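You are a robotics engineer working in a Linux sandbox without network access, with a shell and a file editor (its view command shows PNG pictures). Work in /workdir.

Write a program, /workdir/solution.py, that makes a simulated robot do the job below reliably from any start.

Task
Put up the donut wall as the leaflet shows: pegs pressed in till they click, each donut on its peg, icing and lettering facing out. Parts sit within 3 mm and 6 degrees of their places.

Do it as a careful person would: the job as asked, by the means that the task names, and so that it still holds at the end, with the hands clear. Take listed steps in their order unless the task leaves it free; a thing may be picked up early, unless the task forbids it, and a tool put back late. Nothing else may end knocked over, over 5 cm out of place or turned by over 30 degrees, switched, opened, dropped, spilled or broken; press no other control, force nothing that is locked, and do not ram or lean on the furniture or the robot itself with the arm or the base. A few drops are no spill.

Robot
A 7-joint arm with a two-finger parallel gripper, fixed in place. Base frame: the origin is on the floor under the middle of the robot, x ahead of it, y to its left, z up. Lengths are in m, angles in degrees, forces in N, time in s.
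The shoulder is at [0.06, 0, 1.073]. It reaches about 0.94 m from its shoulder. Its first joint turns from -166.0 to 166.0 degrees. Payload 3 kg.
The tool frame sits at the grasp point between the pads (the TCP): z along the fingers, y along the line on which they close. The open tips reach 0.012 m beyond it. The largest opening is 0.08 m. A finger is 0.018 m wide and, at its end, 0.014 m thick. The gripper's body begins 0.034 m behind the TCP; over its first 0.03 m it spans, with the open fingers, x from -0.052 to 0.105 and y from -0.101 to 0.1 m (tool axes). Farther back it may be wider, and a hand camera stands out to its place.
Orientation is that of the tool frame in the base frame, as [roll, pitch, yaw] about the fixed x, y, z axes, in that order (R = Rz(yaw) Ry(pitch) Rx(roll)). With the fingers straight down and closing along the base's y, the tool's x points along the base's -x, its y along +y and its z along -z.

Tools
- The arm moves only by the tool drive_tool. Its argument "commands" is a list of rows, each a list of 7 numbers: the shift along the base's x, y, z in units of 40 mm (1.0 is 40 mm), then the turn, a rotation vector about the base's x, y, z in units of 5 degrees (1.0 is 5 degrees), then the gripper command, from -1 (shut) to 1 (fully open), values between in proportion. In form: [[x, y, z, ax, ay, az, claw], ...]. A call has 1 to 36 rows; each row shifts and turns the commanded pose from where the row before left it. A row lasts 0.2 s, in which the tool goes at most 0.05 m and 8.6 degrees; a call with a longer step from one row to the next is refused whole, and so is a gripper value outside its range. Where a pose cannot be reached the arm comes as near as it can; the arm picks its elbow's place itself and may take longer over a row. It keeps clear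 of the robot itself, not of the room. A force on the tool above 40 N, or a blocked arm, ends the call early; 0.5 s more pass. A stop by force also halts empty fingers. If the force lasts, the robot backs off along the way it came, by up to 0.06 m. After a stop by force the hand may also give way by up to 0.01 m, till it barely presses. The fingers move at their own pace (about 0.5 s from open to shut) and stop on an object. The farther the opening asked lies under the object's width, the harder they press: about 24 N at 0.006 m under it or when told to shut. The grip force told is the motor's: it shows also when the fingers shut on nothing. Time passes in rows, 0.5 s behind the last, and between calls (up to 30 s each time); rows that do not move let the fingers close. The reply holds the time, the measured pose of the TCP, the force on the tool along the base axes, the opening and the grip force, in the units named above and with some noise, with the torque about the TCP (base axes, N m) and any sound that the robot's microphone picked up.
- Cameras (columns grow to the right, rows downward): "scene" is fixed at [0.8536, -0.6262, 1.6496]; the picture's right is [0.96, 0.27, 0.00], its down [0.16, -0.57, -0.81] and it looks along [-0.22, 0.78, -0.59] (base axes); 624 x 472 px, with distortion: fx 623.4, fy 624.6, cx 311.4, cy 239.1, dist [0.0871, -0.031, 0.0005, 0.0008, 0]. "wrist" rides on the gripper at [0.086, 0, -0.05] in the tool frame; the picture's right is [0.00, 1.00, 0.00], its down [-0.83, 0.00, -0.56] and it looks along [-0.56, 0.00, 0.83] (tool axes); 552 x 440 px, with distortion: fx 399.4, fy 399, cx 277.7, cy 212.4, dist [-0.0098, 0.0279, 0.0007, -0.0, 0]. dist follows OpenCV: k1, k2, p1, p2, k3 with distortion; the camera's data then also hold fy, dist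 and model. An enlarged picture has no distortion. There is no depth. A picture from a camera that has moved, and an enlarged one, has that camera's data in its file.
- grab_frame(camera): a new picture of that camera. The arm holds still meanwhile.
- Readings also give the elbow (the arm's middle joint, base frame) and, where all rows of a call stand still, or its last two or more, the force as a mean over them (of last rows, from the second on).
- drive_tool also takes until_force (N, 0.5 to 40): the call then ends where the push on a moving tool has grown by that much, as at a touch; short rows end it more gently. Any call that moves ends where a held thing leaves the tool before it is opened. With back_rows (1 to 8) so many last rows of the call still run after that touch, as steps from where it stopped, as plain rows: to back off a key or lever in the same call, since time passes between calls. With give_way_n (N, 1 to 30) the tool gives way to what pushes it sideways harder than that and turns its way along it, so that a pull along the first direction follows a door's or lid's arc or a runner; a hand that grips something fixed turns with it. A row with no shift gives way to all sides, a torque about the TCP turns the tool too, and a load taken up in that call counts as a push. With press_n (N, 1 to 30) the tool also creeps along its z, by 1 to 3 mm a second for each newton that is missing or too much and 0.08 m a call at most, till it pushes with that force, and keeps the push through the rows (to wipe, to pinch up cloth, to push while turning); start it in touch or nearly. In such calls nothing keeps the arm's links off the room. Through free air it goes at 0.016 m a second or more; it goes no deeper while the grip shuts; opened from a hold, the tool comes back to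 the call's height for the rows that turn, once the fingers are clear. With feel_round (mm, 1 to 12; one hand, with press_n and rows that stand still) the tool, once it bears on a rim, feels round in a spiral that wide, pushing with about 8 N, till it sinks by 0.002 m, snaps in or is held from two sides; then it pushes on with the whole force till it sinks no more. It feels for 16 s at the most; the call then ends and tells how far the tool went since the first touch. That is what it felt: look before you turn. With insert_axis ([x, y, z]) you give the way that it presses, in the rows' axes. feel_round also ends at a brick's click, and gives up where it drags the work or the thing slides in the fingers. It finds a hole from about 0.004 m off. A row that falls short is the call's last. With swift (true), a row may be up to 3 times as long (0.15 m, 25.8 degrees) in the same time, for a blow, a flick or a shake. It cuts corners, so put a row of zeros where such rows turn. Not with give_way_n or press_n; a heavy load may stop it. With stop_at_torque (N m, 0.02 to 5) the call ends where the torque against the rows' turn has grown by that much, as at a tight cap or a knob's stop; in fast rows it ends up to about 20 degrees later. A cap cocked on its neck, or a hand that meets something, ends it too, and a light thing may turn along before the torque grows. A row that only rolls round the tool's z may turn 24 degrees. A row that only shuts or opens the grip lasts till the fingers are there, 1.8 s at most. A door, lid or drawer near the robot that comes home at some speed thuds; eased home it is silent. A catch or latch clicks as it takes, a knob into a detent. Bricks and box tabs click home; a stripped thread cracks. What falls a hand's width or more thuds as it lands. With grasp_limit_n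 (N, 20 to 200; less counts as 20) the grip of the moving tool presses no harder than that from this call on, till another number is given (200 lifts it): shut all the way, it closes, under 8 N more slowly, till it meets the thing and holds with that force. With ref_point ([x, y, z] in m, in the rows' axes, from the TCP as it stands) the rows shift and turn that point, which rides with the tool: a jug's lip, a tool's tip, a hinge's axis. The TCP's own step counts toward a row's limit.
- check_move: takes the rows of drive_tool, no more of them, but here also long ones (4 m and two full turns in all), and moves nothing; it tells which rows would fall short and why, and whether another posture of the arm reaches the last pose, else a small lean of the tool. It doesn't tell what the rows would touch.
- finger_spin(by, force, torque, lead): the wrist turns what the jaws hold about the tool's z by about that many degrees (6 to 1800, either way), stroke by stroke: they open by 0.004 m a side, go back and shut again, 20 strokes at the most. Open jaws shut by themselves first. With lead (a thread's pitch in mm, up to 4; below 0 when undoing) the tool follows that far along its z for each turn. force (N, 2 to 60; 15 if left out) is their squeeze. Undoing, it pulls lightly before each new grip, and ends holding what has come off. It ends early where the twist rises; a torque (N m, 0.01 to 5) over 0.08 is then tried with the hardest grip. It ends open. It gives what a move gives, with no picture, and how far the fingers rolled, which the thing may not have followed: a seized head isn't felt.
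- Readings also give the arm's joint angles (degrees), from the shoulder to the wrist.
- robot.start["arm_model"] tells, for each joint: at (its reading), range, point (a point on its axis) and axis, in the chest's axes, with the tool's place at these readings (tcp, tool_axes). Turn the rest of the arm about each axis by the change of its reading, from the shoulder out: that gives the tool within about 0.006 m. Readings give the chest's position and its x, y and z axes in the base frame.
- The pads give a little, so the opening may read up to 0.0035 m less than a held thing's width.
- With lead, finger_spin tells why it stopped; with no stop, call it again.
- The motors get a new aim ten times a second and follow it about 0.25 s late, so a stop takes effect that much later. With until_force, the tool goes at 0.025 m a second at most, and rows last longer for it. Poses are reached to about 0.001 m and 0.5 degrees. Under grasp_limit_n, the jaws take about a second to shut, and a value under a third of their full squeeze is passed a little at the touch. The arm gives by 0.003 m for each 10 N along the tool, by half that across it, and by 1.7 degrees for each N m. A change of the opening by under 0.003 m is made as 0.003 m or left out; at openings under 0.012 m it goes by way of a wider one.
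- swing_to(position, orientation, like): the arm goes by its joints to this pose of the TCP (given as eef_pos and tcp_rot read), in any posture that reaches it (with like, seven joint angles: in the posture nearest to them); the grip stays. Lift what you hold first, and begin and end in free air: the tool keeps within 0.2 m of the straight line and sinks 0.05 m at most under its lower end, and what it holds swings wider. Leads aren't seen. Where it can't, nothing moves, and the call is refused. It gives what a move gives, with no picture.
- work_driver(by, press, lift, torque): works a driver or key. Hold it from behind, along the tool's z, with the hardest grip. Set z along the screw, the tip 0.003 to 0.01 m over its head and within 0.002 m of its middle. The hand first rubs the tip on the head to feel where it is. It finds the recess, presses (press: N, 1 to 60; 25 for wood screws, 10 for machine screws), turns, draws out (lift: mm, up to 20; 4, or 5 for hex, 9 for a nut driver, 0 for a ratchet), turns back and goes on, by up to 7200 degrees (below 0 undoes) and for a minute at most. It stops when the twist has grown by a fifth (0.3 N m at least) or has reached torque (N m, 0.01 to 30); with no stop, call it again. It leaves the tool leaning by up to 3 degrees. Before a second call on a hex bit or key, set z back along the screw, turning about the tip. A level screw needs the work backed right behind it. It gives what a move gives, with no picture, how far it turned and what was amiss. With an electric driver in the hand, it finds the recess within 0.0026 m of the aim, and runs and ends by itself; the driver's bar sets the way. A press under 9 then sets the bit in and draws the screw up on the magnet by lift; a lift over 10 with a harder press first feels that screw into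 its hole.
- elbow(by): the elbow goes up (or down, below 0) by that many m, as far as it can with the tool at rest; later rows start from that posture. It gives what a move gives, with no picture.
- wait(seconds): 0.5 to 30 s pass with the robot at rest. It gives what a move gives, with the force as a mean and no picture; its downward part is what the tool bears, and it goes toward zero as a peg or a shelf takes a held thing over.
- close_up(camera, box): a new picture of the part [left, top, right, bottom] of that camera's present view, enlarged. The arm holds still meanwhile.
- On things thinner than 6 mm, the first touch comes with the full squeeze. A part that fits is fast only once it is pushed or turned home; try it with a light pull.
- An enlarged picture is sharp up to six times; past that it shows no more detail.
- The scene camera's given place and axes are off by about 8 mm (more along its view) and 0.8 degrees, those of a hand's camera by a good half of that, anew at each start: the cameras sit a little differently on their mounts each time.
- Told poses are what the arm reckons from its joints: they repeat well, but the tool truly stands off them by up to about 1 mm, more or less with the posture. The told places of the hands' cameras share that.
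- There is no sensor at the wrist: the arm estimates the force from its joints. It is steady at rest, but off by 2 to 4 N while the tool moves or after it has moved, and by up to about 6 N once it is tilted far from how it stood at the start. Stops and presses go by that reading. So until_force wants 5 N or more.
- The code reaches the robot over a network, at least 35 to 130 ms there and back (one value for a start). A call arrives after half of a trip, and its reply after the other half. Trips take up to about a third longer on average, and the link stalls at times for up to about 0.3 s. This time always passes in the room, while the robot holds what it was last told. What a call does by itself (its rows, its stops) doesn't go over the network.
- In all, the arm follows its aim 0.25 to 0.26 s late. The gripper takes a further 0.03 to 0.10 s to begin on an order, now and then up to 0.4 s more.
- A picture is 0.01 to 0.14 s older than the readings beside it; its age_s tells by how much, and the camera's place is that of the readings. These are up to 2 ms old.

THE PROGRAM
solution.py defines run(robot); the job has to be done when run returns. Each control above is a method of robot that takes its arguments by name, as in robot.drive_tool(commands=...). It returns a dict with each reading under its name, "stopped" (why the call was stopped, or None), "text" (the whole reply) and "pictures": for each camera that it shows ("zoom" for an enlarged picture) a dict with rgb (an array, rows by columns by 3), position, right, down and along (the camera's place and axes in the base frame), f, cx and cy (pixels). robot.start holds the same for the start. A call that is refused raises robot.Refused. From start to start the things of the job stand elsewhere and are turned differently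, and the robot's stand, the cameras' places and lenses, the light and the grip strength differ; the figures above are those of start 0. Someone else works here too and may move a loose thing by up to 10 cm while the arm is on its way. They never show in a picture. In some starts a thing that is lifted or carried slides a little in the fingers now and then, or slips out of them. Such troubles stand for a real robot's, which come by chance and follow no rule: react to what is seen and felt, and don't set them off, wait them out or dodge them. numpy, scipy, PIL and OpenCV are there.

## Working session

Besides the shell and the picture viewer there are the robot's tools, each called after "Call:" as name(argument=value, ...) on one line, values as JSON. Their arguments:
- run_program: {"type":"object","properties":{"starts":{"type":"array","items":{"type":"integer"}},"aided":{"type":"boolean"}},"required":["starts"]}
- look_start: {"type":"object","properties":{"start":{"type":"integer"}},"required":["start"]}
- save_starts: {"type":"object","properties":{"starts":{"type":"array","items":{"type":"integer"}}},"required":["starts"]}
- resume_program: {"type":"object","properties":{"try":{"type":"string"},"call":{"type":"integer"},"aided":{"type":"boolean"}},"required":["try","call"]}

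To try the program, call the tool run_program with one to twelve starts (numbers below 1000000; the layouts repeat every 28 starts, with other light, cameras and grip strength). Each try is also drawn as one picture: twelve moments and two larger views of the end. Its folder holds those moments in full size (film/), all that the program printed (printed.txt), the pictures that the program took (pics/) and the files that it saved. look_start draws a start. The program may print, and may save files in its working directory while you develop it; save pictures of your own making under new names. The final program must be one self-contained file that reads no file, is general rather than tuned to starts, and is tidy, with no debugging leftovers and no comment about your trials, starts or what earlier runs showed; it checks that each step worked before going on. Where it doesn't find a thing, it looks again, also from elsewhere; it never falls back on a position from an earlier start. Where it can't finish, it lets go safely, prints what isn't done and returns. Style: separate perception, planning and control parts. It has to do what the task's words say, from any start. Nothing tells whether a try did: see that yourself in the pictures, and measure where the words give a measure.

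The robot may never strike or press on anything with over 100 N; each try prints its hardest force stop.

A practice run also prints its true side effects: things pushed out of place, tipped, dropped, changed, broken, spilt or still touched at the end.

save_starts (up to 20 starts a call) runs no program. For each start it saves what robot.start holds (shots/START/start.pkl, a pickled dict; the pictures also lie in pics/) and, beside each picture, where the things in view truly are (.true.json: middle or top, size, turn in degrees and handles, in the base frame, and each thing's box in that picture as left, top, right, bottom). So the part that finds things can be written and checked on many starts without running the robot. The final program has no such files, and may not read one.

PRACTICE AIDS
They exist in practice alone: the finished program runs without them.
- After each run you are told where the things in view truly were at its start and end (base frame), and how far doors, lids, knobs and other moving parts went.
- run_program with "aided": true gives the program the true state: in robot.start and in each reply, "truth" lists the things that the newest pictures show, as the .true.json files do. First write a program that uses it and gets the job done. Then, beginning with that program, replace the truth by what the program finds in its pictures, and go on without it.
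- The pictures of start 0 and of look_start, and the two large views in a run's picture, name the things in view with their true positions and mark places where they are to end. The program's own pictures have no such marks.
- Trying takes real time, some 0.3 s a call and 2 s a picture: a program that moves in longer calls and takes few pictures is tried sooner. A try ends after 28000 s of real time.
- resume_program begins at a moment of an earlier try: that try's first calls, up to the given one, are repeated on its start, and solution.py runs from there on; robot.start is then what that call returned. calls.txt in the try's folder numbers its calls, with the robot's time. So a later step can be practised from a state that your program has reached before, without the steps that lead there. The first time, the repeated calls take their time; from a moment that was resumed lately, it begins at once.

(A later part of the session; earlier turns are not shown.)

```bash
cd /workdir && cat src/b2_things.py src/b3_small.py
```

```text
# ------------------------------------------------------------------------------------------------
# Perception: the foot, and the camera's calibration on it
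# ------------------------------------------------------------------------------------------------
FLAT = np.array([0.01, 0.01, 0, 0, 0, 5.0])


def foot_outline(_eye):
    return np.concatenate([polygon(rectangle(FOOT, FOOT[2]), LIGHT),
                           polygon(rectangle(SLOT, FOOT[2], SLOT_X), -LIGHT, 0.004)])


def find_foot(picture):
    """The foot, known by its dark slot between two bright bands, or None."""
    plan = Plan(picture, ground(picture, TABLE_Z + FOOT[2]), 0.5, 0.003)

    def score(mean):
        steps = [mean(0, (side * 0.012, side * 0.05), y) - mean(0, (-0.004, 0.004), y)
                 for side in (-1, 1) for y in ((-0.13, -0.045), (-0.045, 0.045), (0.045, 0.13))]
        for side in (-1, 1):
            end = (side * 0.133, side * 0.143)
            steps.append(mean(0, (-0.004, 0.004), end) - mean(0, (-0.004, 0.004), (side * 0.112, side * 0.128)))
            steps.append(mean(0, (-0.05, 0.05), end) - mean(0, (-0.05, 0.05), (side * 0.148, side * 0.163)) + 0.15)
        return (mean(-1, (-0.05, 0.05), (-0.163, 0.163)) > 0.995) * np.min(steps, 0)

    strength, frame = plan.search([np.log(plan.light + 3)], score, 2.0)
    if strength < 0.25:
        return None
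    if frame[:2, 0] @ place(frame)[:2] < 0:
        frame = frame @ turn(Z, 180)
    frame, support, _ = fit([picture], foot_outline, frame @ shift(-SLOT_X, 0, -FOOT[2]), FLAT + [0, 0, 0.004, 0, 0, 0])
    return standing(*place(frame)[:2], heading(frame[:, 0])) if support > 0.7 else None


def white_balance(pictures, foot):
    """The gains that make the marble a neutral light grey."""
    spots = carry(foot, grid(np.r_[-0.06:-0.015:0.004, 0.012:0.06:0.004], np.r_[-0.13:0.13:0.004], [FOOT[2]]))
    colours = np.concatenate([p.sample(p.project(spots), p.raw)[p.shows(spots)] for p in pictures])
    colours = colours[colours.max(1) <= max(250, np.percentile(colours.max(1), 20))]
    return 180 / np.median(colours[colours.sum(1) >= np.median(colours.sum(1))], 0)


def calibrate(pictures, foot):
    """The foot's pose and the camera's true mount, from pictures of the foot from several sides."""
    for height, reach in ((0, 0.012), (0.002, 0.002)):
        foot, support, remount = fit(pictures, foot_outline, foot, [0.01, 0.01, height, 0, 0, 2], reach,
                                     [0.005, 0.005, 0.008, 0.6, 0.6, 0.6])
        for picture in pictures:
            picture.mount = picture.mount @ remount
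    return foot, pictures[0].mount, support


# ------------------------------------------------------------------------------------------------
# Perception: the board and the sign
# ------------------------------------------------------------------------------------------------
GREEN = unit(GOLD - 1.5 * WARM)
CREAM = unit(GOLD - WARM)


def is_green(warm, gold):
    return (gold > 22) & (warm < 6)


def board_outline(_eye):
    """The rim of the green face, as far as it stands out of a slot."""
    x, y, top = -BOARD[0] / 2, BOARD[1] / 2, BOARD[2]
    return np.concatenate([edge((x, -y, top), (x, y, top), -Z, unit(0.15 * GREEN - LIGHT), 0.004)]
                          + [edge((x, side * y, 0.03), (x, side * y, top), -side * Y, unit(0.4 * GREEN - LIGHT), 0.004)
                             for side in (-1, 1)])


def holes_outline(indices):
    out = np.array([(0, *bearing(angle)[:2]) for angle in np.arange(0, 360, 22.5)])
    return np.concatenate([curve((-BOARD[0] / 2, *HOLES[k]) + HOLE_RADIUS * out, np.cross(X, out), -out, WARM) for k in indices])


def find_board(picture):
    """The board that stands upright with its green face toward the camera, or None."""
    centre = ground(picture, TABLE_Z + 0.11)
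    plans = [Plan(picture, shift(0, 0, rise) @ centre, 0.45, 0.003) for rise in (-0.045, 0.05)]
    strip = np.all([is_green(plan.warm, plan.gold) & plan.shown for plan in plans], 0)
    labels, count = ndimage.label(ndimage.binary_closing(strip, iterations=2))
    if not count:
        return None
    points = plans[0].points[labels == 1 + np.argmax(np.bincount(labels.ravel())[1:])]
    if len(points) < 100:
        return None
    across, along = np.linalg.eigh(np.cov(points[:, :2].T))[1].T
    across = across * np.sign(across @ (points.mean(0) - picture.eye)[:2])
    spread = np.percentile((points - points.mean(0))[:, :2] @ along, [1, 99])
    fits = [fit([picture], board_outline, standing(*(points.mean(0)[:2] + along * middle), heading(across), TABLE_Z + 0.008),
                [0.02, 0.02, 0, 0, 0, 8], 0.025)[:2] for middle in spread + [BOARD[1] / 2, -BOARD[1] / 2]]
    frame, support = max(fits, key=lambda result: result[1])
    return frame if support > 0.6 else None


def sign_outline(eye):
    return box_outline(SIGN, eye, CREAM)


def find_sign(picture):
    """The sign that stands on the table, whichever way it faces, or None."""
    centre = ground(picture, TABLE_Z)
    cell = 0.002 if picture.scale(place(centre)) > 1200 else 0.003
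    plans = [Plan(picture, shift(0, 0, z) @ centre, 150 * cell, cell) for z in (0.036, 0.018)]
    cream = np.all([((p.gold > 3) & (p.gold < 20) & (p.warm < 11) & (p.light > 14) | p.glare) & p.shown for p in plans], 0)

    def score(mean):
        inside = np.min([mean(0, (-0.008, 0.008), (y, y + 0.04)) for y in (-0.06, -0.02, 0.02)], 0)
        flanks = [mean(0, (side * 0.024, side * 0.036), (-0.06, 0.06)) for side in (-1, 1)]
        flanks += [mean(0, (-0.01, 0.01), (side * 0.07, side * 0.09)) for side in (-1, 1)]
        return inside - np.max(flanks, 0) + 0.2 * mean(0, (-0.014, 0.014), (-0.07, 0.07))

    strength, frame = plans[0].search([cream], score, 4.0)
    if strength < 0.5:
        return None
    frame, support, _ = fit([picture], sign_outline, standing(*place(frame)[:2], heading(frame[:, 0])), FLAT, 0.012)
    return frame if support > 0.6 else None


def lettering(picture, sign):
    """The sign's pose with its lettering toward -x, or None if the picture does not tell."""
    if carry(inverse(sign), picture.eye)[0] > 0:
        sign = sign @ turn(Z, 180)
    face = carry(sign, grid([-SIGN[0] / 2], np.linspace(-0.045, 0.045, 60), np.linspace(0.011, 0.031, 12)))
    _, warm, _ = picture.tones_at(face)
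    if len(warm) < 0.6 * len(face) or unit(face.mean(0) - picture.eye) @ sign[:3, 0] < 0.25:
        return None
    return sign if np.mean(warm > 28) > 0.08 else sign @ turn(Z, 180)
# ------------------------------------------------------------------------------------------------
# Perception: the pegs
# ------------------------------------------------------------------------------------------------
PEG_SEATS = grid([-PEG_PITCH / 2, PEG_PITCH / 2], [-PEG_PITCH, 0, PEG_PITCH], [PEG_TOP])


def is_brass(warm, gold):
    return (gold > 42) & (warm > 14)


def peg_outline(eye):
    """The silhouette of a peg's body."""
    angles = np.arctan2(eye[1], eye[0]) + np.linspace(0, 2 * np.pi, 24, endpoint=False)
    out = np.c_[np.cos(angles), np.sin(angles), 0 * angles]
    inner = (out @ eye > PEG_RADIUS) == (eye[2] > -PEG_BODY / 2)
    rim = np.where(inner[:, None], PEG_RADIUS * out - PEG_BODY * Z, 0.0053 * out - 0.0015 * Z)
    parts = [curve(rim, np.cross(Z, out), -out + np.outer(2 * inner - 1, Z), GOLD)]
    graze = np.arccos(min(1, PEG_RADIUS / np.linalg.norm(eye[:2])))
    if graze > 1:
        for side in (bearing(np.degrees(angles[0] + graze)), bearing(np.degrees(angles[0] - graze))):
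            parts.append(edge(PEG_RADIUS * side - 0.003 * Z, PEG_RADIUS * side - PEG_BODY * Z, -side, GOLD, 0.003))
    return np.concatenate(parts)


def shows_peg(picture, peg):
    """Whether there is brass along the peg's axis; None if that is hidden."""
    _, warm, gold = picture.tones_at(carry(peg, grid([-0.002, 0.002], [-0.002, 0.002], np.linspace(-0.036, -0.004, 9))))
    return np.mean(is_brass(warm, gold)) > 0.3 if len(warm) > 12 else None


def find_peg_holder(picture):
    """The block of pale wood in which pegs stand, or None."""
    centre = ground(picture, TABLE_Z + PEG_HOLDER[2])
    cell = 0.002 if picture.scale(place(centre)) > 1200 else 0.003
    plan = Plan(picture, centre, 150 * cell, cell)
    wood = (plan.gold > 5) & (plan.warm > 7) & (plan.light > 12) | plan.glare

    def score(mean):
        inside = np.min([mean(0, (0, i * 0.038), (0, j * 0.064)) for i in (-1, 1) for j in (-1, 1)], 0)
        flanks = [mean(0, (side * 0.046, side * 0.06), (-0.06, 0.06)) for side in (-1, 1)]
        flanks += [mean(0, (-0.036, 0.036), (side * 0.072, side * 0.086)) for side in (-1, 1)]
        return inside - np.mean(flanks, 0) + 4 * np.minimum(mean(1, (-0.045, 0.045), (-0.07, 0.07)), 0.05)

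    strength, frame = plan.search([wood, is_brass(plan.warm, plan.gold)], score, 4.0)
    if strength < 0.55:
        return None
    frame, support, _ = fit([picture], lambda eye: box_outline(PEG_HOLDER, eye, GOLD),
                            standing(*place(frame)[:2], heading(frame[:, 0])), FLAT)
    return frame if support > 0.5 else None


def fit_peg(pictures, guess):
    """The standing peg near the guess, or None."""
    peg, support, _ = fit(pictures, peg_outline, guess, [0.005, 0.005, 0, 0.2, 0.2, 0], 0.006)
    return peg if support > 0.5 and shows_peg(pictures[-1], peg) else None


# ------------------------------------------------------------------------------------------------
# Perception: the donuts
# ------------------------------------------------------------------------------------------------
RIM_TINTS = {"pink": unit(WARM - 0.4 * GOLD + 0.4 * LIGHT), "brown": unit(WARM - 0.5 * GOLD),
             "white": unit(LIGHT + 0.3 * GOLD), "dough": unit(0.5 * WARM + 0.6 * GOLD + LIGHT)}


def donut_outline(eye, colour):
    """The outer silhouette of a donut, and that of its hole."""
    angles = np.linspace(0, 2 * np.pi, 48, endpoint=False)
    out = np.c_[np.cos(angles), np.sin(angles), 0 * angles]
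    ring, tube = (DONUT_RADIUS + DONUT_HOLE) / 2, np.array([1, 1, 0]) * (DONUT_RADIUS - DONUT_HOLE) / 2 + Z * DONUT_HEIGHT / 2
    sight = unit(eye - ring * out)
    normal = unit(out * np.abs(sight[:, 2:]) - Z * np.sign(sight[:, 2:]) * (sight * out).sum(1, keepdims=True))
    parts = []
    for side in (1, -1):
        points = ring * out + side * tube * unit(tube * normal)
        tangents = np.roll(points, -1, 0) - np.roll(points, 1, 0)
        tint = np.where(points[:, 2:] < -0.002, RIM_TINTS["dough"], RIM_TINTS[colour])
        samples = curve(points, tangents, -side * normal, tint)
        if side > 0:
            parts.append(samples)
        elif abs(unit(eye)[2]) > 0.68:
            parts.append(samples[(np.abs(out @ unit(eye)) > 0.85 * (1 - unit(eye)[2] ** 2))][::2])
    return np.concatenate(parts)


def face_of(picture, donut):
    """The colour of the donut's face that is turned to the camera, or None if it is no donut's."""
    side = np.sign(carry(inverse(donut), picture.eye)[2])
    spots = [radius * bearing(angle) + side * 0.008 * Z for radius in (0.014, 0.018, 0.022) for angle in range(0, 360, 6)]
    samples = picture.tones_at(carry(donut, spots))
    if len(samples[0]) < 40:
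        return None
    light, warm, gold = np.median(samples, 1)
    if warm < 12:
        return "white" if abs(gold) < 12 and light > 28 else None
    if gold > 14:
        return "dough"
    if gold < -30 or gold < -20 and light > 60:
        return "pink"
    return "brown" if gold < -8 else None


def fit_donut(pictures, guess, colour, reach=0.004):
    """The donut's pose near the guess, and the share of its outline that was found."""
    return fit(pictures, lambda eye: donut_outline(eye, colour), guess, [0.006, 0.006, 0.003, 8, 8, 0], reach)[:2]


def find_donuts(picture, height=TABLE_Z):
    """The donuts that lie flat or nearly so, each as its colour and pose."""
    cell = 0.002
    plan = Plan(picture, ground(picture, height + 0.018), 0.45, cell)

    def ring(image, radius):
        steps = [np.round(radius * bearing(angle)[:2] / cell).astype(int) for angle in range(0, 360, 30)]
        return np.array([np.roll(image, -step, (0, 1)) for step in steps])

    def roundness(layer):
        layer = cv2.GaussianBlur(layer, (0, 0), 1.6)
        body = ring(layer, 0.019)
        return np.sort(np.minimum(body, np.median(body, 0)) - ring(layer, 0.035), 0)[1:7].mean(0)

    light = 30 * np.log(plan.light + 6)
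    hollow = np.median(ring(light, 0.018), 0) - cv2.GaussianBlur(light, (0, 0), 1.5)
    score = np.maximum(roundness((np.abs(plan.gold + 2) + np.maximum(plan.warm - 18, 0)).clip(6, 36)),
                       np.minimum(roundness(light), 2 * hollow))
    score *= ring(plan.shown, 0.022).all(0)
    peaks = np.argwhere((score > 6) & (score == ndimage.maximum_filter(score, 21)))
    found = []
    for row, column in sorted(peaks.tolist(), key=lambda peak: -score[tuple(peak)])[:12]:
        guess = shift(picture.at_height(picture.project(plan.points[row, column]), height + 0.0145))
        colour = face_of(picture, guess)
        if colour and all(apart(guess, other)[0] > 0.03 for _, other in found):
            donut, support = fit_donut([picture], guess, colour, 0.006)
            if support > 0.4:
                found.append((colour, donut))
    return found
```

```bash
cd /workdir && cat src/c1_kin.py src/c2_grasps.py src/d1_arm.py
```

```text
# ------------------------------------------------------------------------------------------------
# Planning: kinematics, clearance and routes
# ------------------------------------------------------------------------------------------------
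SHOULDER = np.array([0.06, 0, 1.073])
UPPER_ARM, FOREARM, HAND = np.array([[0.0825, 0, 0.316], [-0.0825, 0, 0.384], [-0.088, 0, 0.207]])
LIMITS = np.radians([[-164, 164], [-99, 99], [-164, 164], [6, 174], [-164, 164], [-33, 179], [-209, 119]])
JOINT_COST = np.array([1.0, 1.0, 0.8, 0.8, 0.6, 0.6, 0.4])
# Link (0 upper arm, 1 forearm, 2 its turning part, 3 wrist), place in the link, radius.
ARM_BALLS = [(0, (0, 0, 0.12), 0.07), (0, (0, 0, 0.22), 0.07), (0, (0.0825, 0.045, 0.316), 0.065),
             (0, (0.0825, -0.045, 0.316), 0.065), (1, (-0.0825, 0, 0.09), 0.065), (1, (-0.0825, 0, 0.16), 0.062),
             (2, (0, 0.06, -0.16), 0.045), (2, (0, 0.08, -0.11), 0.04), (2, (0, 0.08, -0.06), 0.042),
             (2, (0, 0.07, 0), 0.055), (3, (0, 0, 0), 0.052), (3, (-0.045, 0, 0), 0.05), (3, (-0.088, 0, -0.015), 0.05),
             (3, (-0.088, 0, 0.025), 0.048), (3, (-0.088, 0, 0.065), 0.046)]
HAND_BOXES = [Box.between(np.eye(4), low, high) for low, high in (
    ((-0.022, -0.102, -0.065), (0.022, 0.102, -0.034)), ((-0.031, -0.102, -0.105), (0.031, 0.102, -0.065)),
    ((-0.052, -0.017, -0.085), (-0.025, 0.017, -0.044)), ((0.025, -0.015, -0.112), (0.095, 0.015, -0.075)),
    ((0.071, -0.02, -0.082), (0.107, 0.02, -0.046)), ((-0.042, -0.042, -0.16), (0.042, 0.042, -0.105)))]


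def spin(angle, i, j):
    """Rotation matrices that turn axis i toward axis j."""
    result = np.zeros(np.shape(angle) + (3, 3))
    result[..., 3 - i - j, 3 - i - j] = 1
    result[..., i, i] = result[..., j, j] = np.cos(angle)
    result[..., j, i], result[..., i, j] = np.sin(angle), -np.sin(angle)
    return result


def about_z(angle):
    return spin(angle, 0, 1)


def about_y(angle):
    return spin(angle, 2, 0)


def forward(joints):
    """The tool's poses, and the rotation and origin of each link."""
    q = np.moveaxis(np.asarray(joints), -1, 0)
    upper = about_z(q[0]) @ about_y(q[1]) @ about_z(q[2])
    fore, elbow = upper @ about_y(q[3]), SHOULDER + upper @ UPPER_ARM
    roll, wrist = fore @ about_z(q[4]), elbow + fore @ FOREARM
    hand = roll @ about_y(q[5])
    tool = np.zeros(hand.shape[:-2] + (4, 4))
    tool[..., :3, :3], tool[..., :3, 3], tool[..., 3, 3] = hand @ about_z(q[6]), wrist + hand @ HAND, 1
    return tool, [(upper, SHOULDER), (fore, elbow), (roll, wrist), (hand, wrist)]


def leeway(joints):
    """How far the joints are from their limits, and the elbow from being straight."""
    return np.minimum(np.minimum(joints - LIMITS[:, 0], LIMITS[:, 1] - joints).min(-1), joints[..., 3] - 0.58)


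def postures(tool):
    """All postures that reach this pose of the tool, sampled along the last joint."""
    q7 = np.arange(*LIMITS[6], np.radians(2))
    hand = tool[:3, :3] @ about_z(-q7)
    reach = place(tool) - hand @ HAND - SHOULDER
    upper, fore = np.linalg.norm(UPPER_ARM), np.linalg.norm(FOREARM)
    bend = ((reach * reach).sum(1) - upper ** 2 - fore ** 2) / (2 * upper * fore)
    q4 = np.arccos(np.clip(bend, -1, 1)) + np.arctan2(*UPPER_ARM[::2]) - np.arctan2(*FOREARM[::2])
    in_fore, in_hand = about_y(-q4) @ UPPER_ARM + FOREARM, np.einsum("nji,nj->ni", hand, reach)
    sine = -in_hand[:, 1] / in_fore[:, 0]
    usable = (np.abs(bend) < 1) & (np.abs(sine) <= 1)
    q7, hand, q4, in_fore, in_hand, sine = (item[usable] for item in (q7, hand, q4, in_fore, in_hand, sine))
    found = []
    for q5 in (np.arcsin(sine), np.copysign(np.pi, sine) - np.arcsin(sine)):
        q6 = np.arctan2(in_fore[:, 0] * np.cos(q5), in_fore[:, 2]) - np.arctan2(in_hand[:, 0], in_hand[:, 2])
        q6 = (q6 + np.pi) % (2 * np.pi) - np.pi
        arm = hand @ about_y(-q6) @ about_z(-q5) @ about_y(-q4)
        for s in (1, -1):
            found.append(np.c_[np.arctan2(s * arm[:, 1, 2], s * arm[:, 0, 2]), s * np.arccos(arm[:, 2, 2].clip(-1, 1)),
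                               np.arctan2(s * arm[:, 2, 1], -s * arm[:, 2, 0]), q4, q5, q6, q7])
    found = np.vstack(found)
    return found[leeway(found) > 0.02]


def joint_distance(first, second):
    return np.linalg.norm((first - second) * JOINT_COST, axis=-1)


def stacked(boxes):
    return np.array([box.frame for box in boxes]), np.array([box.half for box in boxes])


def point_gaps(points, frames, half):
    """The distance of each point from each of the stacked boxes."""
    local = np.einsum("bji,...bj->...bi", frames[:, :3, :3], points[..., None, :] - frames[:, :3, 3])
    return np.linalg.norm(np.maximum(np.abs(local) - half, 0), axis=-1)


def box_gaps(tools, carried, obstacles):
    """For each tool pose, a lower bound of the gap between the boxes that it carries and the obstacles."""
    (frames, own), (others, other) = stacked(carried), stacked(obstacles)
    frames = tools[:, None] @ frames
    gaps = point_gaps(frames[..., :3, 3], others, other) - np.linalg.norm(own, axis=1)[:, None]
    near = np.nonzero(gaps < 0.05)
    frames, own, others, other = frames[near[:2]], own[near[1]], others[near[2]], other[near[2]]
    axes = frames[:, :3, :3].swapaxes(1, 2) @ others[:, :3, :3]
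    offset, size = np.einsum("nji,nj->ni", frames[:, :3, :3], others[:, :3, 3] - frames[:, :3, 3]), np.abs(axes)
    gap = np.maximum((np.abs(offset) - own - np.einsum("nij,nj->ni", size, other)).max(1),
                     (np.abs(np.einsum("nij,ni->nj", axes, offset)) - other - np.einsum("nij,ni->nj", size, own)).max(1))
    for i, j in itertools.product(range(3), repeat=2):
        a, b, c, d = (i + 1) % 3, (i + 2) % 3, (j + 1) % 3, (j + 2) % 3
        across = (np.abs(offset[:, b] * axes[:, a, j] - offset[:, a] * axes[:, b, j])
                  - own[:, a] * size[:, b, j] - own[:, b] * size[:, a, j]
                  - other[:, c] * size[:, i, d] - other[:, d] * size[:, i, c])
        length = np.sqrt(np.maximum(1 - axes[:, i, j] ** 2, 0))
        gap = np.where(length > 0.05, np.maximum(gap, across / np.maximum(length, 0.05)), gap)
    gaps[near] = np.maximum(gaps[near], gap)
    return gaps.min((1, 2))


def arm_gaps(joints, obstacles):
    """For each posture, the gap between the arm's links and the obstacles or the arm's own column."""
    links = forward(joints)[1]
    balls = np.stack([links[link][1] + links[link][0] @ np.array(at) for link, at, _ in ARM_BALLS], 1)
    radii = np.array([radius for _, _, radius in ARM_BALLS])
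    room = point_gaps(balls, *stacked(obstacles)).min(-1) - radii
    above = np.maximum(balls[:, 6:, 2] - SHOULDER[2], 0)
    column = np.hypot(np.linalg.norm(balls[:, 6:, :2] - SHOULDER[:2], axis=-1), above) - radii[6:] - 0.1
    return np.minimum(room.min(1), column.min(1))


# A way to do something: the tool's poses in turn, how it holds a thing, and the posture to begin in.
Option = collections.namedtuple("Option", "cost tools hold joints", defaults=(None, None))


class Room:
    """What the arm has to keep clear of: named lists of boxes."""

    def __init__(self):
        self.things = {"table": [Box.between(np.eye(4), (-2, -2, 0), (2, 2, TABLE_Z))],
                       "mast": [Box.between(np.eye(4), (-0.21, 0.11, 0), (-0.09, 0.23, 2))],
                       "unseen": [Box.between(np.eye(4), (-2, -2, 0), (2, 2, TABLE_Z + 0.23))]}

    def furnish(self, foot):
        """Enters the foot and what stands round it: the wall, the leaflet and the light-up letters."""
        leaflet = foot @ shift(0.085, 0, 0) @ turn(Y, 35)
        self.things.update(foot=[Box.on(foot, FOOT)], wall=[Box.between(foot, (0.32, -2, 0), (1, 2, 2))],
                           leaflet=[Box.between(leaflet, (0, -0.50, 0), (0.2, -0.02, 0.34))],
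                           letters=[Box.between(foot, (-0.03, 0.55, 0), (0.1, 2, 0.045)),
                                    Box.between(foot, (0.0, 0.57, 0), (0.09, 2, 0.22))])

    def supposing(self, **changes):
        """The room as it would be after these changes."""
        room = Room()
        room.things = {**self.things, **changes}
        return room

    def boxes(self, but=()):
        return [box for name, boxes in self.things.items() if name not in but for box in boxes]

    def hand_gap(self, tools, opening, load=(), but=()):
        return box_gaps(np.reshape(tools, (-1, 4, 4)), HAND_BOXES + finger_boxes(opening) + list(load), self.boxes(but))

    def gap(self, joints, opening, load, up=None):
        """The clearance of each posture; none where the tool's direction `up` leans too far."""
        tools = forward(joints)[0]
        own = Box.between(shift(SHOULDER), (-0.1, -0.1, -0.4), (0.1, 0.1, 0.1))
        carried = HAND_BOXES + finger_boxes(opening) + list(load)
        gap = np.minimum(box_gaps(tools, carried, self.boxes() + [own]), arm_gaps(joints, self.boxes()))
        return gap if up is None else np.where(tools[:, 2, :3] @ up > 0.85, gap, -1)

    def follow(self, tools, near=None):
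        """The best posture from which the arm can run through these poses in turn, and its cost."""
        joints = cost = None
        for tool in reversed(tools):
            here = postures(tool)
            if not len(here):
                return None, np.inf
            gap = arm_gaps(here, self.boxes())
            own = (8 * np.maximum(0.25 - leeway(here), 0) + 40 * np.maximum(0.04 - gap, 0)
                   + 4 * np.maximum(SHOULDER[2] + 0.05 - forward(here)[1][1][1][:, 2], 0))
            own[gap < 0.008] = np.inf
            if joints is not None:
                way = joint_distance(here[:, None], joints)
                own = np.maximum(own, (cost + np.where(way < 1.0, 0.3 * way, np.inf)).min(1))
            joints, cost = here, own
        if near is not None:
            cost = cost + 0.3 * joint_distance(joints, near)
        return (joints[np.argmin(cost)], cost.min()) if np.isfinite(cost.min()) else (None, np.inf)

    def choose(self, options, near, suits=lambda option: True):
        """The best of the options that suit, with the posture to begin it in, or None."""
        best, lowest = None, np.inf
        for option in sorted(options, key=lambda option: option.cost):
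            if option.cost >= lowest:
                break
            joints, effort = self.follow(option.tools, near)
            if option.cost + effort < lowest and suits(option):
                best, lowest = option._replace(joints=joints), option.cost + effort
        return best

    def route(self, start, goal, held, margin, random):
        """Postures by which the arm gets to the goal with this much to spare, or None. `held` is as for `gap`.

        A tree grows from either end till the two meet.
        """
        ends = np.array([start, goal])
        end_gaps = self.gap(ends, *held)

        def advance(first, second):
            """How far the arm gets from one posture toward another, and whether that is all the way."""
            way = np.linspace(first, second, 2 + int(joint_distance(first, second) / 0.04))
            need = np.minimum(margin, (end_gaps - 0.004 + 2 * margin * joint_distance(way[:, None], ends)).min(1))
            for k in range(0, len(way), 16):
                blocked = np.flatnonzero(self.gap(way[k:k + 16], *held) < need[k:k + 16])
                if len(blocked):
                    return way[max(k + blocked[0] - 3, 0)], False
            return second, True

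        def grow(tree, target):
            path = min(tree, key=lambda path: joint_distance(path[-1], target))
            reached, arrived = advance(path[-1], target)
            if joint_distance(reached, path[-1]) > 0.05 or arrived:
                path = path + [reached]
                tree.append(path)
            return path, arrived

        def straighten(path):
            path = [stop for a, b in zip(path, path[1:]) for stop in np.linspace(a, b, 4)[:-1]] + path[-1:]
            kept = [0]
            while kept[-1] < len(path) - 1:
                kept.append(next((k for k in range(len(path) - 1, kept[-1] + 1, -1) if advance(path[kept[-1]], path[k])[1]),
                                 kept[-1] + 1))
            return [path[k] for k in kept]

        if advance(start, goal)[1]:
            return [goal]
        trees, upward = ([[start]], [[goal]]), []
        for (rise, draw), end in itertools.product(((0.05, 0), (0.15, 0), (0.15, 0.2), (0.28, 0), (0.28, 0.2)), ends):
            tool = forward(end)[0]
            higher = postures(shift(rise * Z + draw * (SHOULDER - place(tool))) @ tool)
            upward.append(higher[np.argmin(joint_distance(higher, end))] if len(higher) else end)
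        for count in range(600):
            side = count % 2
            around = trees[side][random.integers(len(trees[side]))][-1]
            target = around + 0.4 * random.random() * (ends[1 - side] - around) + 0.6 * random.random() * random.standard_normal(7)
            target = upward[count] if count < len(upward) else np.clip(target, LIMITS[:, 0] + 0.1, LIMITS[:, 1] - 0.1)
            path, _ = grow(trees[side], np.maximum(target, [-9, -9, -9, 0.6, -9, -9, -9]))
            other, met = grow(trees[1 - side], path[-1])
            if met:
                path = path + other[-2::-1]
                return straighten(straighten(path if side else path[::-1])[::-1])[1:]
        return None


# ------------------------------------------------------------------------------------------------
# Planning: views, grasps and ways into place
# ------------------------------------------------------------------------------------------------
LEVEL = pose(np.c_[Z, -Y, X])
PEG_GRIP = 0.008
ROCK = 2.0


def viewpoint(target, azimuth, elevation, distance, roll=0.0):
    """The tool pose from which the camera looks at the target, along this azimuth and so steeply down.

    With no roll the hand rides under the camera's far side; with a roll of 180, under its near side.
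    """
    along = bearing(azimuth) * np.cos(np.radians(elevation)) - Z * np.sin(np.radians(elevation))
    right = bearing(azimuth + 90)
    camera = pose(np.c_[right, np.cross(along, right), along], target - distance * along)
    return camera @ turn(Z, roll) @ inverse(CAMERA)


def downward(position, azimuth):
    """The tool pose with the fingers straight down and the camera toward this azimuth."""
    return pose(np.c_[bearing(azimuth), bearing(azimuth - 90), -Z], position)


def views(room, target, azimuths, elevations, distance):
    """Unblocked views of the target. Azimuths and elevations come in the order of preference."""
    options = [Option(0.12 * (i + j), [viewpoint(target, azimuth, elevation, distance, roll)])
               for i, azimuth in enumerate(azimuths) for j, elevation in enumerate(elevations) for roll in (0, 180)]
    gaps = room.hand_gap([option.tools[0] for option in options], 0.08)
    tall = [box for name in ("board", "leaflet") for box in room.things.get(name, []) if not box.holds(target, 0.02)]
    return [option for option, gap in zip(options, gaps)
            if gap > 0.02 and not any(box.hides(place(option.tools[0] @ CAMERA), target) for box in tall)]


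def grasps(room, thing, holds, opening, back, lift):
    """The ways to take a thing: from `back` behind the hold, then up by `lift`.

    `holds` are pairs of a cost and the tool's pose in the thing's frame. Tight ones cost more.
    """
    tools = np.array([thing @ hold for _, hold in holds])
    paths = [tools @ shift(0, 0, -back * share) for share in (1, 0.5, 0.2, 0)]
    gaps = np.min([room.hand_gap(path, opening, but=("unseen", "table")) for path in paths], 0)
    above = box_gaps(tools, HAND_BOXES + finger_boxes(opening), room.things["table"])
    return [Option(cost + 60 * max(0.012 - gap, 0), [start, tool, shift(0, 0, lift) @ tool], hold)
            for (cost, hold), start, tool, gap, height in zip(holds, paths[0], tools, gaps, above)
            if gap > 0.002 and height > 0.0008]


def edge_holds(height, offsets, tilts, skews=(0,)):
    """Holds from above on a thing that is thin along its x: off its middle, tilted in its plane, askew."""
    return [(12 * abs(offset) + 0.03 * abs(tilt) + 0.02 * abs(skew),
             downward((0, offset, height + 0.0002 * abs(tilt)), side + skew) @ turn(Y, tilt))
            for offset, side, tilt, skew in itertools.product(offsets, (90, -90), tilts, skews)]


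def round_holds(height, tilts=(0,)):
    """Holds from above on a round thing, from every side; tilted ones are shallower."""
    return [(0.06 * abs(tilt), downward((0, 0, 0), azimuth) @ turn(Y, tilt) @ shift(0, 0, -height - 0.00012 * abs(tilt)))
            for azimuth in range(0, 360, 15) for tilt in tilts]


BOARD_HOLDS = edge_holds(0.190, (0,), (0, 8, -8, 16, -16, 24, -24))
SIGN_HOLDS = edge_holds(0.033, (0, 0.02, -0.02), (0, 10, -10, 20, -20, 30, -30))
SIGN_FETCHES = edge_holds(0.028, (0, 0.025, -0.025, 0.045, -0.045), (0, 20, -20, 30, -30, 40, -40, 50), (0, 20, -20, 40, -40))
PEG_HOLDS = round_holds(-PEG_GRIP)
DONUT_HOLDS = round_holds(0.004, (0, 12, -12, 24, -24, 36, -36, 48))


def board_boxes(board):
    return [Box.on(board, BOARD), Box.on(board @ shift(0, 0, BOARD[2]), TAB)]


def peg_box(peg):
    return Box.between(peg, (-PEG_RADIUS, -PEG_RADIUS, -PEG_BODY - PEG_TENON), (PEG_RADIUS, PEG_RADIUS, 0))


def donut_boxes(donut):
    """Three boxes that together are about the donut's size."""
    return [Box(donut @ turn(Z, angle), (2 * DONUT_RADIUS, 1.15 * DONUT_RADIUS, DONUT_HEIGHT)) for angle in (0, 60, 120)]


def on_wall(board, index, standoff, drop=0.0):
    """The frame of a peg or donut this far out from a hole of the board; its x points up."""
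    y, z = HOLES[index]
    return board @ pose(np.c_[Z, Y, -X], (-BOARD[0] / 2 - standoff, y, z - drop))


def upright_hold(hold):
    """The same hold on a round thing, with the thing's frame turned so that the camera is toward its x."""
    return turn(Z, -heading(hold[:, 0])) @ hold


def corner_first(side):
    """The board's poses, from its seat, that bring one corner into the slot and then the whole edge.

    The corner is drawn across the slot till it drops in, and along it to its end.
    """
    corner, rim = side * BOARD[1] / 2 * Y, SLOT[2]
    stages = [(-4, -6, 14, 4, 3), (-4, -6, -3, 4, 3), (5, -6, -3.5, 4, 3), (0, -6, -5, 4, 0), (0, -6, -10, 4, 0),
              (0, 3, -10, 4, 0), (0, 3, -11, 0, 0), (0, 1, -17, 0, 0)]
    return [shift(corner + np.array([x, side * y, z]) / 1000 + rim * Z) @ turn(Y, -lean) @ turn(X, -side * tilt) @ shift(-corner)
            for x, y, z, tilt, lean in stages]
# ------------------------------------------------------------------------------------------------
# Control: the arm
# ------------------------------------------------------------------------------------------------
class Dropped(Trouble):
    """The held thing has left the fingers."""


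class Arm:
    """Moves the robot and keeps track of its commanded pose, its grip and what it has heard."""

    def __init__(self, robot, room):
        self.robot, self.room = robot, room
        self.reading = robot.start
        self.aim = self.tool
        self.width = 0.08
        self.load, self.up = [], None
        self.mount, self.gain = np.eye(4), np.ones(3)
        self.clicked = False
        self.random = np.random.default_rng(0)

    @property
    def tool(self):
        rotation = Rotation.from_euler("xyz", self.reading["tcp_rot"], degrees=True)
        return pose(rotation.as_matrix(), self.reading["eef_pos"])

    @property
    def joints(self):
        return np.radians(self.reading["joint angles"])

    @property
    def force(self):
        return np.array(self.reading.get("mean force", self.reading["force"]))

    @property
    def opening(self):
        return self.reading["opening"]

    def _note(self, reading):
        self.reading = reading
        self.clicked |= any("heard" in line and ("snap" in line or "click" in line)
                            for line in reading["text"].splitlines())
        if reading["stopped"]:
            self.aim = self.tool
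        lost = "left the tool" in (reading["stopped"] or "") and reading["grip_force"] < 0.5
        if self.load and (lost or self.opening < 0.005):
            self.load, self.up = [], None
            raise Dropped("the thing slipped out of the fingers")

    def _drive(self, steps, **options):
        """Runs rows of (shift, rotation vector). Returns whether all of them ran."""
        claw = float(np.clip(self.width / 0.04 - 1, -1, 1))
        rows = [[*map(float, way / 0.04), *map(float, twist / 5), claw] for way, twist in steps]
        for first in range(0, len(rows), 36):
            self._note(self.robot.drive_tool(commands=rows[first:first + 36], **options))
            if self.reading["stopped"]:
                return False
        return True

    def through(self, goals, speed=0.15, **options):
        """Moves the commanded pose in straight lines through the goals. Returns whether it got there."""
        steps = []
        for goal in goals:
            way, twist = difference(self.aim, goal)
            rows = max(np.linalg.norm(way) / (0.2 * speed), np.linalg.norm(twist) / min(7.0, 60 * speed))
            shares = np.ones(1 + int(rows)) if rows < 2 else np.r_[0.3, 0.7, np.ones(int(rows)), 0.6, 0.2]
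            steps += [(way * share, twist * share) for share in shares / shares.sum()]
            self.aim = goal
        return self._drive(steps, **options)

    def move(self, *goals, speed=0.15):
        """A move through free air, which has to arrive."""
        if not self.through(goals, speed) and "left the tool" in self.reading["stopped"]:
            self.through(goals[-1:], speed)
        distance, angle = apart(self.tool, goals[-1])
        if distance > 0.008 or angle > 4:
            self.aim = self.tool
            raise Trouble("the arm did not get to where it was sent")

    def arrive(self, goal, speed=0.08, point=(0, 0, 0), within=0.0007):
        """A move through free air that brings this point of the tool exactly to its place."""
        self.move(goal, speed=speed)
        for _ in range(2):
            miss = carry(goal, point) - carry(self.tool, point)
            if np.linalg.norm(miss) < within:
                break
            self.through([shift(0.7 * miss) @ self.aim], speed)
        if apart(self.aim, self.tool)[0] > 0.002:
            self.aim = self.tool

    def press(self, newtons, axis, feel=None):
        """Pushes along the axis, if asked feeling round for a hole first."""
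        options = {"feel_round": feel} if feel else {}
        self._drive([(np.zeros(3), np.zeros(3))] * 10, press_n=newtons, insert_axis=list(map(float, axis)), **options)
        self.aim = self.tool

    def grip(self, width, **options):
        self.width = width
        self._drive([(np.zeros(3), np.zeros(3))], **options)

    def rest(self, seconds=0.5):
        self._note(self.robot.wait(seconds=seconds))

    def _swing(self, joints, splits=2):
        tool = forward(joints)[0]
        with warnings.catch_warnings():
            warnings.simplefilter("ignore")
            angles = Rotation.from_matrix(tool[:3, :3]).as_euler("xyz", degrees=True)
        try:
            reading = self.robot.swing_to(position=place(tool).tolist(), orientation=angles.tolist(),
                                          like=np.degrees(joints).tolist())
        except self.robot.Refused:
            return splits > 0 and self._swing((self.joints + joints) / 2, splits - 1) and self._swing(joints, splits - 1)
        self.aim = tool
        self._note(reading)
        return not reading["stopped"]

    def travel(self, goal):
        """Goes to a posture by a route that keeps clear of the room."""
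        for margin in (0.035, 0.025, 0.025, 0.015):
            route = self.room.route(self.joints, goal, (self.opening, self.load, self.up), margin, self.random)
            if route is None:
                continue
            stops = [self.joints]
            for node in route:
                stops += list(np.linspace(stops[-1], node, 2 + int(joint_distance(stops[-1], node) / 1.3))[1:])
            if all(self._swing(stop) for stop in stops[1:]):
                return
        raise Trouble("found no way for the arm")

    def look(self):
        return Picture(self.robot.grab_frame(camera="wrist")["pictures"]["wrist"], self.mount, self.gain, self.opening)
```

```bash
cd /workdir && sed -n 1,290p src/d2_job.py
```

```text
# ------------------------------------------------------------------------------------------------
# Control: looking and handling
# ------------------------------------------------------------------------------------------------
SURVEY = {"left": (-0.05, 0.30), "right": (-0.08, -0.27), "front": (-0.15, 0.0), "behind": (0.12, 0.16),
          "far left": (-0.08, 0.46), "far right": (-0.15, -0.40)}
SCREENS = ("foot", "board", "board holder", "leaflet", "letters")


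class Bench:
    """The table and what is known to be on it; finds things, takes them and puts them down."""

    def __init__(self, robot):
        self.room = Room()
        self.arm = Arm(robot, self.room)
        self.foot = None

    def look(self, but=()):
        """A picture in which the big things that are known, but for those named, count as hiding the view."""
        picture = self.arm.look()
        picture.screens = [Box(box.frame, 2 * box.half + 0.006) for name in SCREENS if name not in but
                           for box in self.room.things.get(name, [])]
        return picture

    def begin(self, options, suits=lambda option: True):
        """Goes to the beginning of the best option, and returns that option or None."""
        option = self.room.choose(options, self.arm.joints, suits)
        if option:
            self.arm.travel(option.joints)
        return option

    def view(self, target, azimuths, elevations, distance, but=()):
        """A picture of the target from the handiest of these directions, or None."""
        for further in (0, 0.06, 0.14):
            if self.begin(views(self.room, target, azimuths, elevations, distance + further)):
                return self.look(but)
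        return None

    def close_views(self, target, distance, elevations=(62, 72, 50), but=()):
        """Pictures of the target, each from another side."""
        azimuths = heading(target - SHOULDER) + np.array([-45, 45, -20, 20, 0, -70, 70, -100, 100, -135, 135, 180])
        for _ in range(3):
            picture = len(azimuths) and self.view(target, azimuths, elevations, distance, but)
            if not picture:
                return
            yield picture
            askew = np.abs(np.sin(np.radians(azimuths - heading(target - picture.eye))))
            azimuths = azimuths[np.argsort(-askew)][:np.sum(askew > 0.6)]

    def survey(self, first, but=(), everywhere=True):
        """Wide pictures of the table: of the parts named first, then of the others, then from other sides."""
        names = list(first) + [name for name in SURVEY if name not in first and everywhere]
        for side, distance in ((0, 0.52), (50, 0.42))[:1 + everywhere]:
            for name in names:
                target = carry(self.foot, (*SURVEY[name], 0))
                azimuths = heading(target - SHOULDER) + np.array([side, -side, side + 25, -side - 25])
                picture = self.view(target, azimuths, (78, 70, 62, 54), distance, but)
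                if picture:
                    yield picture

    def on_table(self, thing):
        x, y, _ = carry(inverse(self.foot), place(thing))
        return -0.31 < x < 0.31 and -0.47 < y < 0.7

    def descend(self, tool, width):
        """Brings the open fingers round a thing; raises if they meet something on the way."""
        arm = self.arm
        arm.width = width
        arm.move(tool @ shift(0, 0, -0.03))
        if not arm.through([tool], 0.05, until_force=9):
            arm.move(arm.tool @ shift(0, 0, -0.04))
            raise Trouble("the fingers met something")
        arm.arrive(tool)

    def hold(self, boxes, upright=False):
        """Notes that the things in these boxes are now in the hand."""
        back = inverse(self.arm.tool)
        self.arm.load, self.arm.up = [box.moved(back) for box in boxes], back[:3, 2] if upright else None

    def let_go(self, width, back):
        """Opens the fingers and draws the hand back along them."""
        self.arm.grip(width)
        self.arm.load, self.arm.up = [], None
        self.arm.move(self.arm.aim @ shift(0, 0, -back))

    def free_spot(self, radius):
        """A bare, handy part of the table with so much room round it."""
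        spots = carry(self.foot, grid(np.r_[-0.24:-0.1:0.02], np.r_[-0.4:0.36:0.02], [0]))
        boxes = self.room.boxes(but=("table", "unseen"))
        for picture in self.survey(["front"]):
            best, lowest = None, np.inf
            for spot in spots[picture.shows(spots, rim=40)]:
                reach = np.linalg.norm((spot - SHOULDER)[:2])
                disc = spot + np.array([r * bearing(a) for r in np.arange(0, radius + 0.001, 0.01) for a in range(0, 360, 15)])
                _, warm, gold = picture.tones_at(disc)
                bare = np.sum((np.abs(warm - 17) < 8) & (np.abs(gold + 2) < 10)) / len(disc)
                room = min(np.linalg.norm(np.maximum(np.abs(carry(inverse(b.frame), spot + 0.01 * Z)) - b.half, 0)) for b in boxes)
                cost = 10 * (1 - bare) + abs(reach - 0.52) - 3 * min(room - radius, 0.06)
                if bare > 0.97 and room > radius and 0.38 < reach < 0.72 and cost < lowest:
                    best, lowest = spot, cost
            if best is not None:
                return best
        raise Trouble("found no free spot on the table")

    def put_down(self, spot, hold, width):
        """Sets the held thing down with its frame's origin on the spot, turned as is handiest."""
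        tools = [shift(spot) @ turn(Z, yaw) @ hold for yaw in range(0, 360, 20)]
        gaps = self.room.hand_gap(tools, width, self.arm.load, but=("table", "unseen"))
        option = self.begin([Option(20 * max(0.04 - gap, 0), [shift(0, 0, 0.06) @ tool, tool])
                             for tool, gap in zip(tools, gaps) if gap > 0.005])
        if not option:
            raise Trouble("found no way to put a thing down")
        self.arm.move(shift(0, 0, 0.012) @ option.tools[1])
        self.arm.through([option.tools[1]], 0.05, until_force=6)
        self.let_go(width, 0.06)
        return option.tools[1] @ inverse(hold)


# ------------------------------------------------------------------------------------------------
# Control: the job
# ------------------------------------------------------------------------------------------------
class Job(Bench):
    """The leaflet's steps. Each raises Trouble if it did not work, and can then be tried again."""

    def __init__(self, robot):
        super().__init__(robot)
        self.board = self.sign = self.peg_holder = None
        self.empty_holes = list(range(6))
        self.standing_pegs, self.loose_donuts = [], []

    @property
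    def seat(self):
        """Where the board stands in the foot."""
        return self.foot @ shift(SLOT_X, 0, FOOT[2] - SLOT[2])

    # The foot ------------------------------------------------------------------------------------
    def find_the_foot(self):
        arm = self.arm
        arm.move(shift(0, 0, max(1.15 - place(arm.tool)[2], 0)) @ arm.tool)
        for distance, azimuth in itertools.product((0.62, 0.48), (40, 5, 75, -25, 105, -55)):
            picture = self.view(SHOULDER * (1, 1, 0) + distance * bearing(azimuth) + TABLE_Z * Z, [azimuth], [74, 66], 0.58)
            self.foot = picture and find_foot(picture)
            if self.foot is not None:
                arm.gain = white_balance([picture], self.foot)
                self.room.furnish(self.foot)
                self.first_picture = picture
                return
        raise Trouble("the marble foot was not found")

    def calibrate_camera(self):
        pictures, ahead = [self.first_picture], heading(self.foot[:, 0])
        target = carry(self.foot, FOOT[2] * Z)
        for azimuths, elevations, distance, roll in (((0,), (60, 52), 0.32, 0), ((-90, -65), (62, 70, 80), 0.28, 0),
                                                     ((0,), (70, 62, 54), 0.30, 180), ((90, 65), (62, 70, 80), 0.28, 0)):
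            options = [Option(0.2 * (i + j) + 0.01 * abs(twist), [viewpoint(target, ahead + azimuth, elevation, distance, roll + twist)])
                       for i, azimuth in enumerate(azimuths) for j, elevation in enumerate(elevations) for twist in (0, -30, 30)]
            if self.begin([option for option in options if self.room.hand_gap(option.tools, 0.08)[0] > 0.02]):
                pictures.append(self.look(but=["foot"]))
        foot, mount, support = calibrate(pictures, self.foot)
        if support < 0.75 or len(pictures) < 3:
            self.find_the_foot()
            raise Trouble("the camera could not be calibrated on the foot")
        self.arm.mount, self.arm.gain = mount, white_balance(pictures, foot)
        self.note_foot(foot)

    def note_foot(self, foot):
        self.foot = standing(*place(foot)[:2], heading(foot[:, 0]))
        self.room.things["foot"] = [Box.on(self.foot, FOOT)]

    # The board -----------------------------------------------------------------------------------
    def find_the_board(self):
        for picture in self.survey(["left"], but=["board", "board holder"]):
            board = find_board(picture)
            if board is not None:
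                self.note_board(board)
                self.room.things["unseen"] = [Box.between(np.eye(4), (-2, -2, 0), (2, 2, TABLE_Z + 0.06))]
                return
        raise Trouble("the board was not found")

    def note_board(self, board):
        self.board = board
        self.room.things.update({"board": board_boxes(board), "board holder": [Box.on(board @ shift(0, 0, -0.008), BOARD_HOLDER)]})

    def board_grasps(self):
        return grasps(self.room, self.board, BOARD_HOLDS, 0.05, 0.06, 0.05)

    def board_way(self, hold):
        """The options for bringing the board so held into the slot, by either corner."""
        return [Option(0, [self.seat @ stage @ hold for stage in [shift(0, 0, 0.03) @ corner_first(side)[0], np.eye(4)]], side)
                for side in (1, -1)]

    def take_board(self):
        arm = self.arm
        picture = self.view(carry(self.board, 0.12 * Z), heading(self.board[:, 0]) + np.array([0, -25, 25, -45, 45]),
                            (50, 60), 0.36, but=["board", "board holder"])
        board = picture and find_board(picture)
        if board is None:
            self.find_the_board()
            raise Trouble("the board is not where it was")
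        self.note_board(board)
        later = self.room.supposing(board=[])
        option = self.begin(self.board_grasps(), lambda option: later.choose(self.board_way(option.hold), None))
        if not option:
            raise Trouble("the board is out of reach")
        self.look()
        self.descend(option.tools[1], 0.05)
        arm.grip(0)
        if abs(arm.opening - BOARD[0]) > 0.004:
            self.let_go(0.05, 0.06)
            raise Trouble("the fingers missed the board")
        hold = inverse(board) @ arm.tool
        self.hold(self.room.things.pop("board"), upright=True)
        self.look()
        arm.move(shift(0, 0, 0.05) @ arm.aim, speed=0.08)
        return hold

    def put_up_board(self):
        arm = self.arm
        hold = self.take_board()
        option = self.begin(self.board_way(hold))
        picture = self.look(but=["foot"])
        picture.screens += [Box(arm.tool @ box.frame, 2 * box.half + 0.004) for box in arm.load]
        foot, support, _ = fit([picture], foot_outline, self.foot, [0.003, 0.003, 0.001, 0, 0, 0.3], 0.005)
        print("foot refit", support, place(inverse(self.foot) @ foot) * 1000)
        stages = [self.seat @ stage @ hold for stage in corner_first(option.hold)]
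        arm.arrive(stages[0])
        for stage in stages[1:]:
            if not arm.through([stage], 0.02, until_force=14):
                break
        else:
            arm.through([shift(0, 0, -0.005) @ self.seat @ hold], 0.02, until_force=8)
        miss = place(inverse(self.seat) @ arm.tool @ inverse(hold))
        print("board miss", miss * 1000)
        if miss[2] > 0.008:
            raise Trouble("the board did not go into the slot")
        self.let_go(0.05, 0.06)
        self.board = self.seat
        self.room.things["board"] = board_boxes(self.seat)

    # The sign ------------------------------------------------------------------------------------
    def find_the_sign(self, everywhere=True):
        """Finds the sign and which way it faces. Returns whether that worked."""
        for sign in itertools.chain([self.sign], map(find_sign, self.survey(["left", "behind", "front"], everywhere=everywhere))):
            if sign is None or not self.on_table(sign):
                continue
            self.note_sign(sign)
            across = heading(sign[:, 0]) + (180 if sign[:2, 0] @ (place(sign) - SHOULDER)[:2] < 0 else 0)
            for sides in ([0, 180, 30, -30, 150, -150], [180, 45, -45, 135, -135]):
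                picture = self.view(carry(sign, 0.02 * Z), across + np.array(sides), (55, 65, 42), 0.22)
                close = picture and find_sign(picture)
                facing = None if close is None else lettering(picture, close)
                if facing is not None:
                    self.note_sign(facing)
                    return True
        self.note_sign(None)
        return False

    def note_sign(self, sign):
        self.sign = sign
        self.room.things["sign"] = [] if sign is None else [Box.on(sign, SIGN)]

    def sign_way(self, hold):
        place_on_tab = self.seat @ shift(0, 0, BOARD[2])
        return [Option(0, [shift(0, 0, rise) @ place_on_tab @ hold for rise in (0.04, 0)])]

    def sign_grasp(self, room):
        """The grasp that takes the sign straight to its tab in that room, or None."""
        return room.choose(grasps(room, self.sign, SIGN_HOLDS, 0.05, 0.06, 0.05), self.arm.joints,
                           lambda option: room.choose(self.sign_way(option.hold), None))

    def take_sign(self, option):
        """Returns the hold in which the sign ends up."""
        arm = self.arm
        arm.travel(option.joints)
        sign, support, _ = fit([self.look()], sign_outline, self.sign, [0.003, 0.003, 0, 0, 0, 1], 0.005)
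        print("sign refit", support, place(inverse(self.sign) @ sign) * 1000)
        if support < 0.5:
            raise Trouble("the sign is not where it was")
        skew = (heading(option.hold[:, 1]) + 90) % 180 - 90
        self.descend(sign @ option.hold, 0.05 if abs(skew) < 1 else 0.075)
        arm.grip(0, grasp_limit_n=200)
        if abs(arm.opening - SIGN[0]) > 0.004:
            self.let_go(0.075, 0.06)
            raise Trouble("the fingers missed the sign")
        pivot = shift(place(option.hold))
        sign = sign @ pivot @ turn(Z, skew) @ inverse(pivot)
        hold = inverse(sign) @ arm.tool
        self.note_sign(None)
        self.hold([Box.on(sign, SIGN)], upright=True)
        self.look()
        arm.move(shift(0, 0, 0.05) @ arm.aim, speed=0.1)
```

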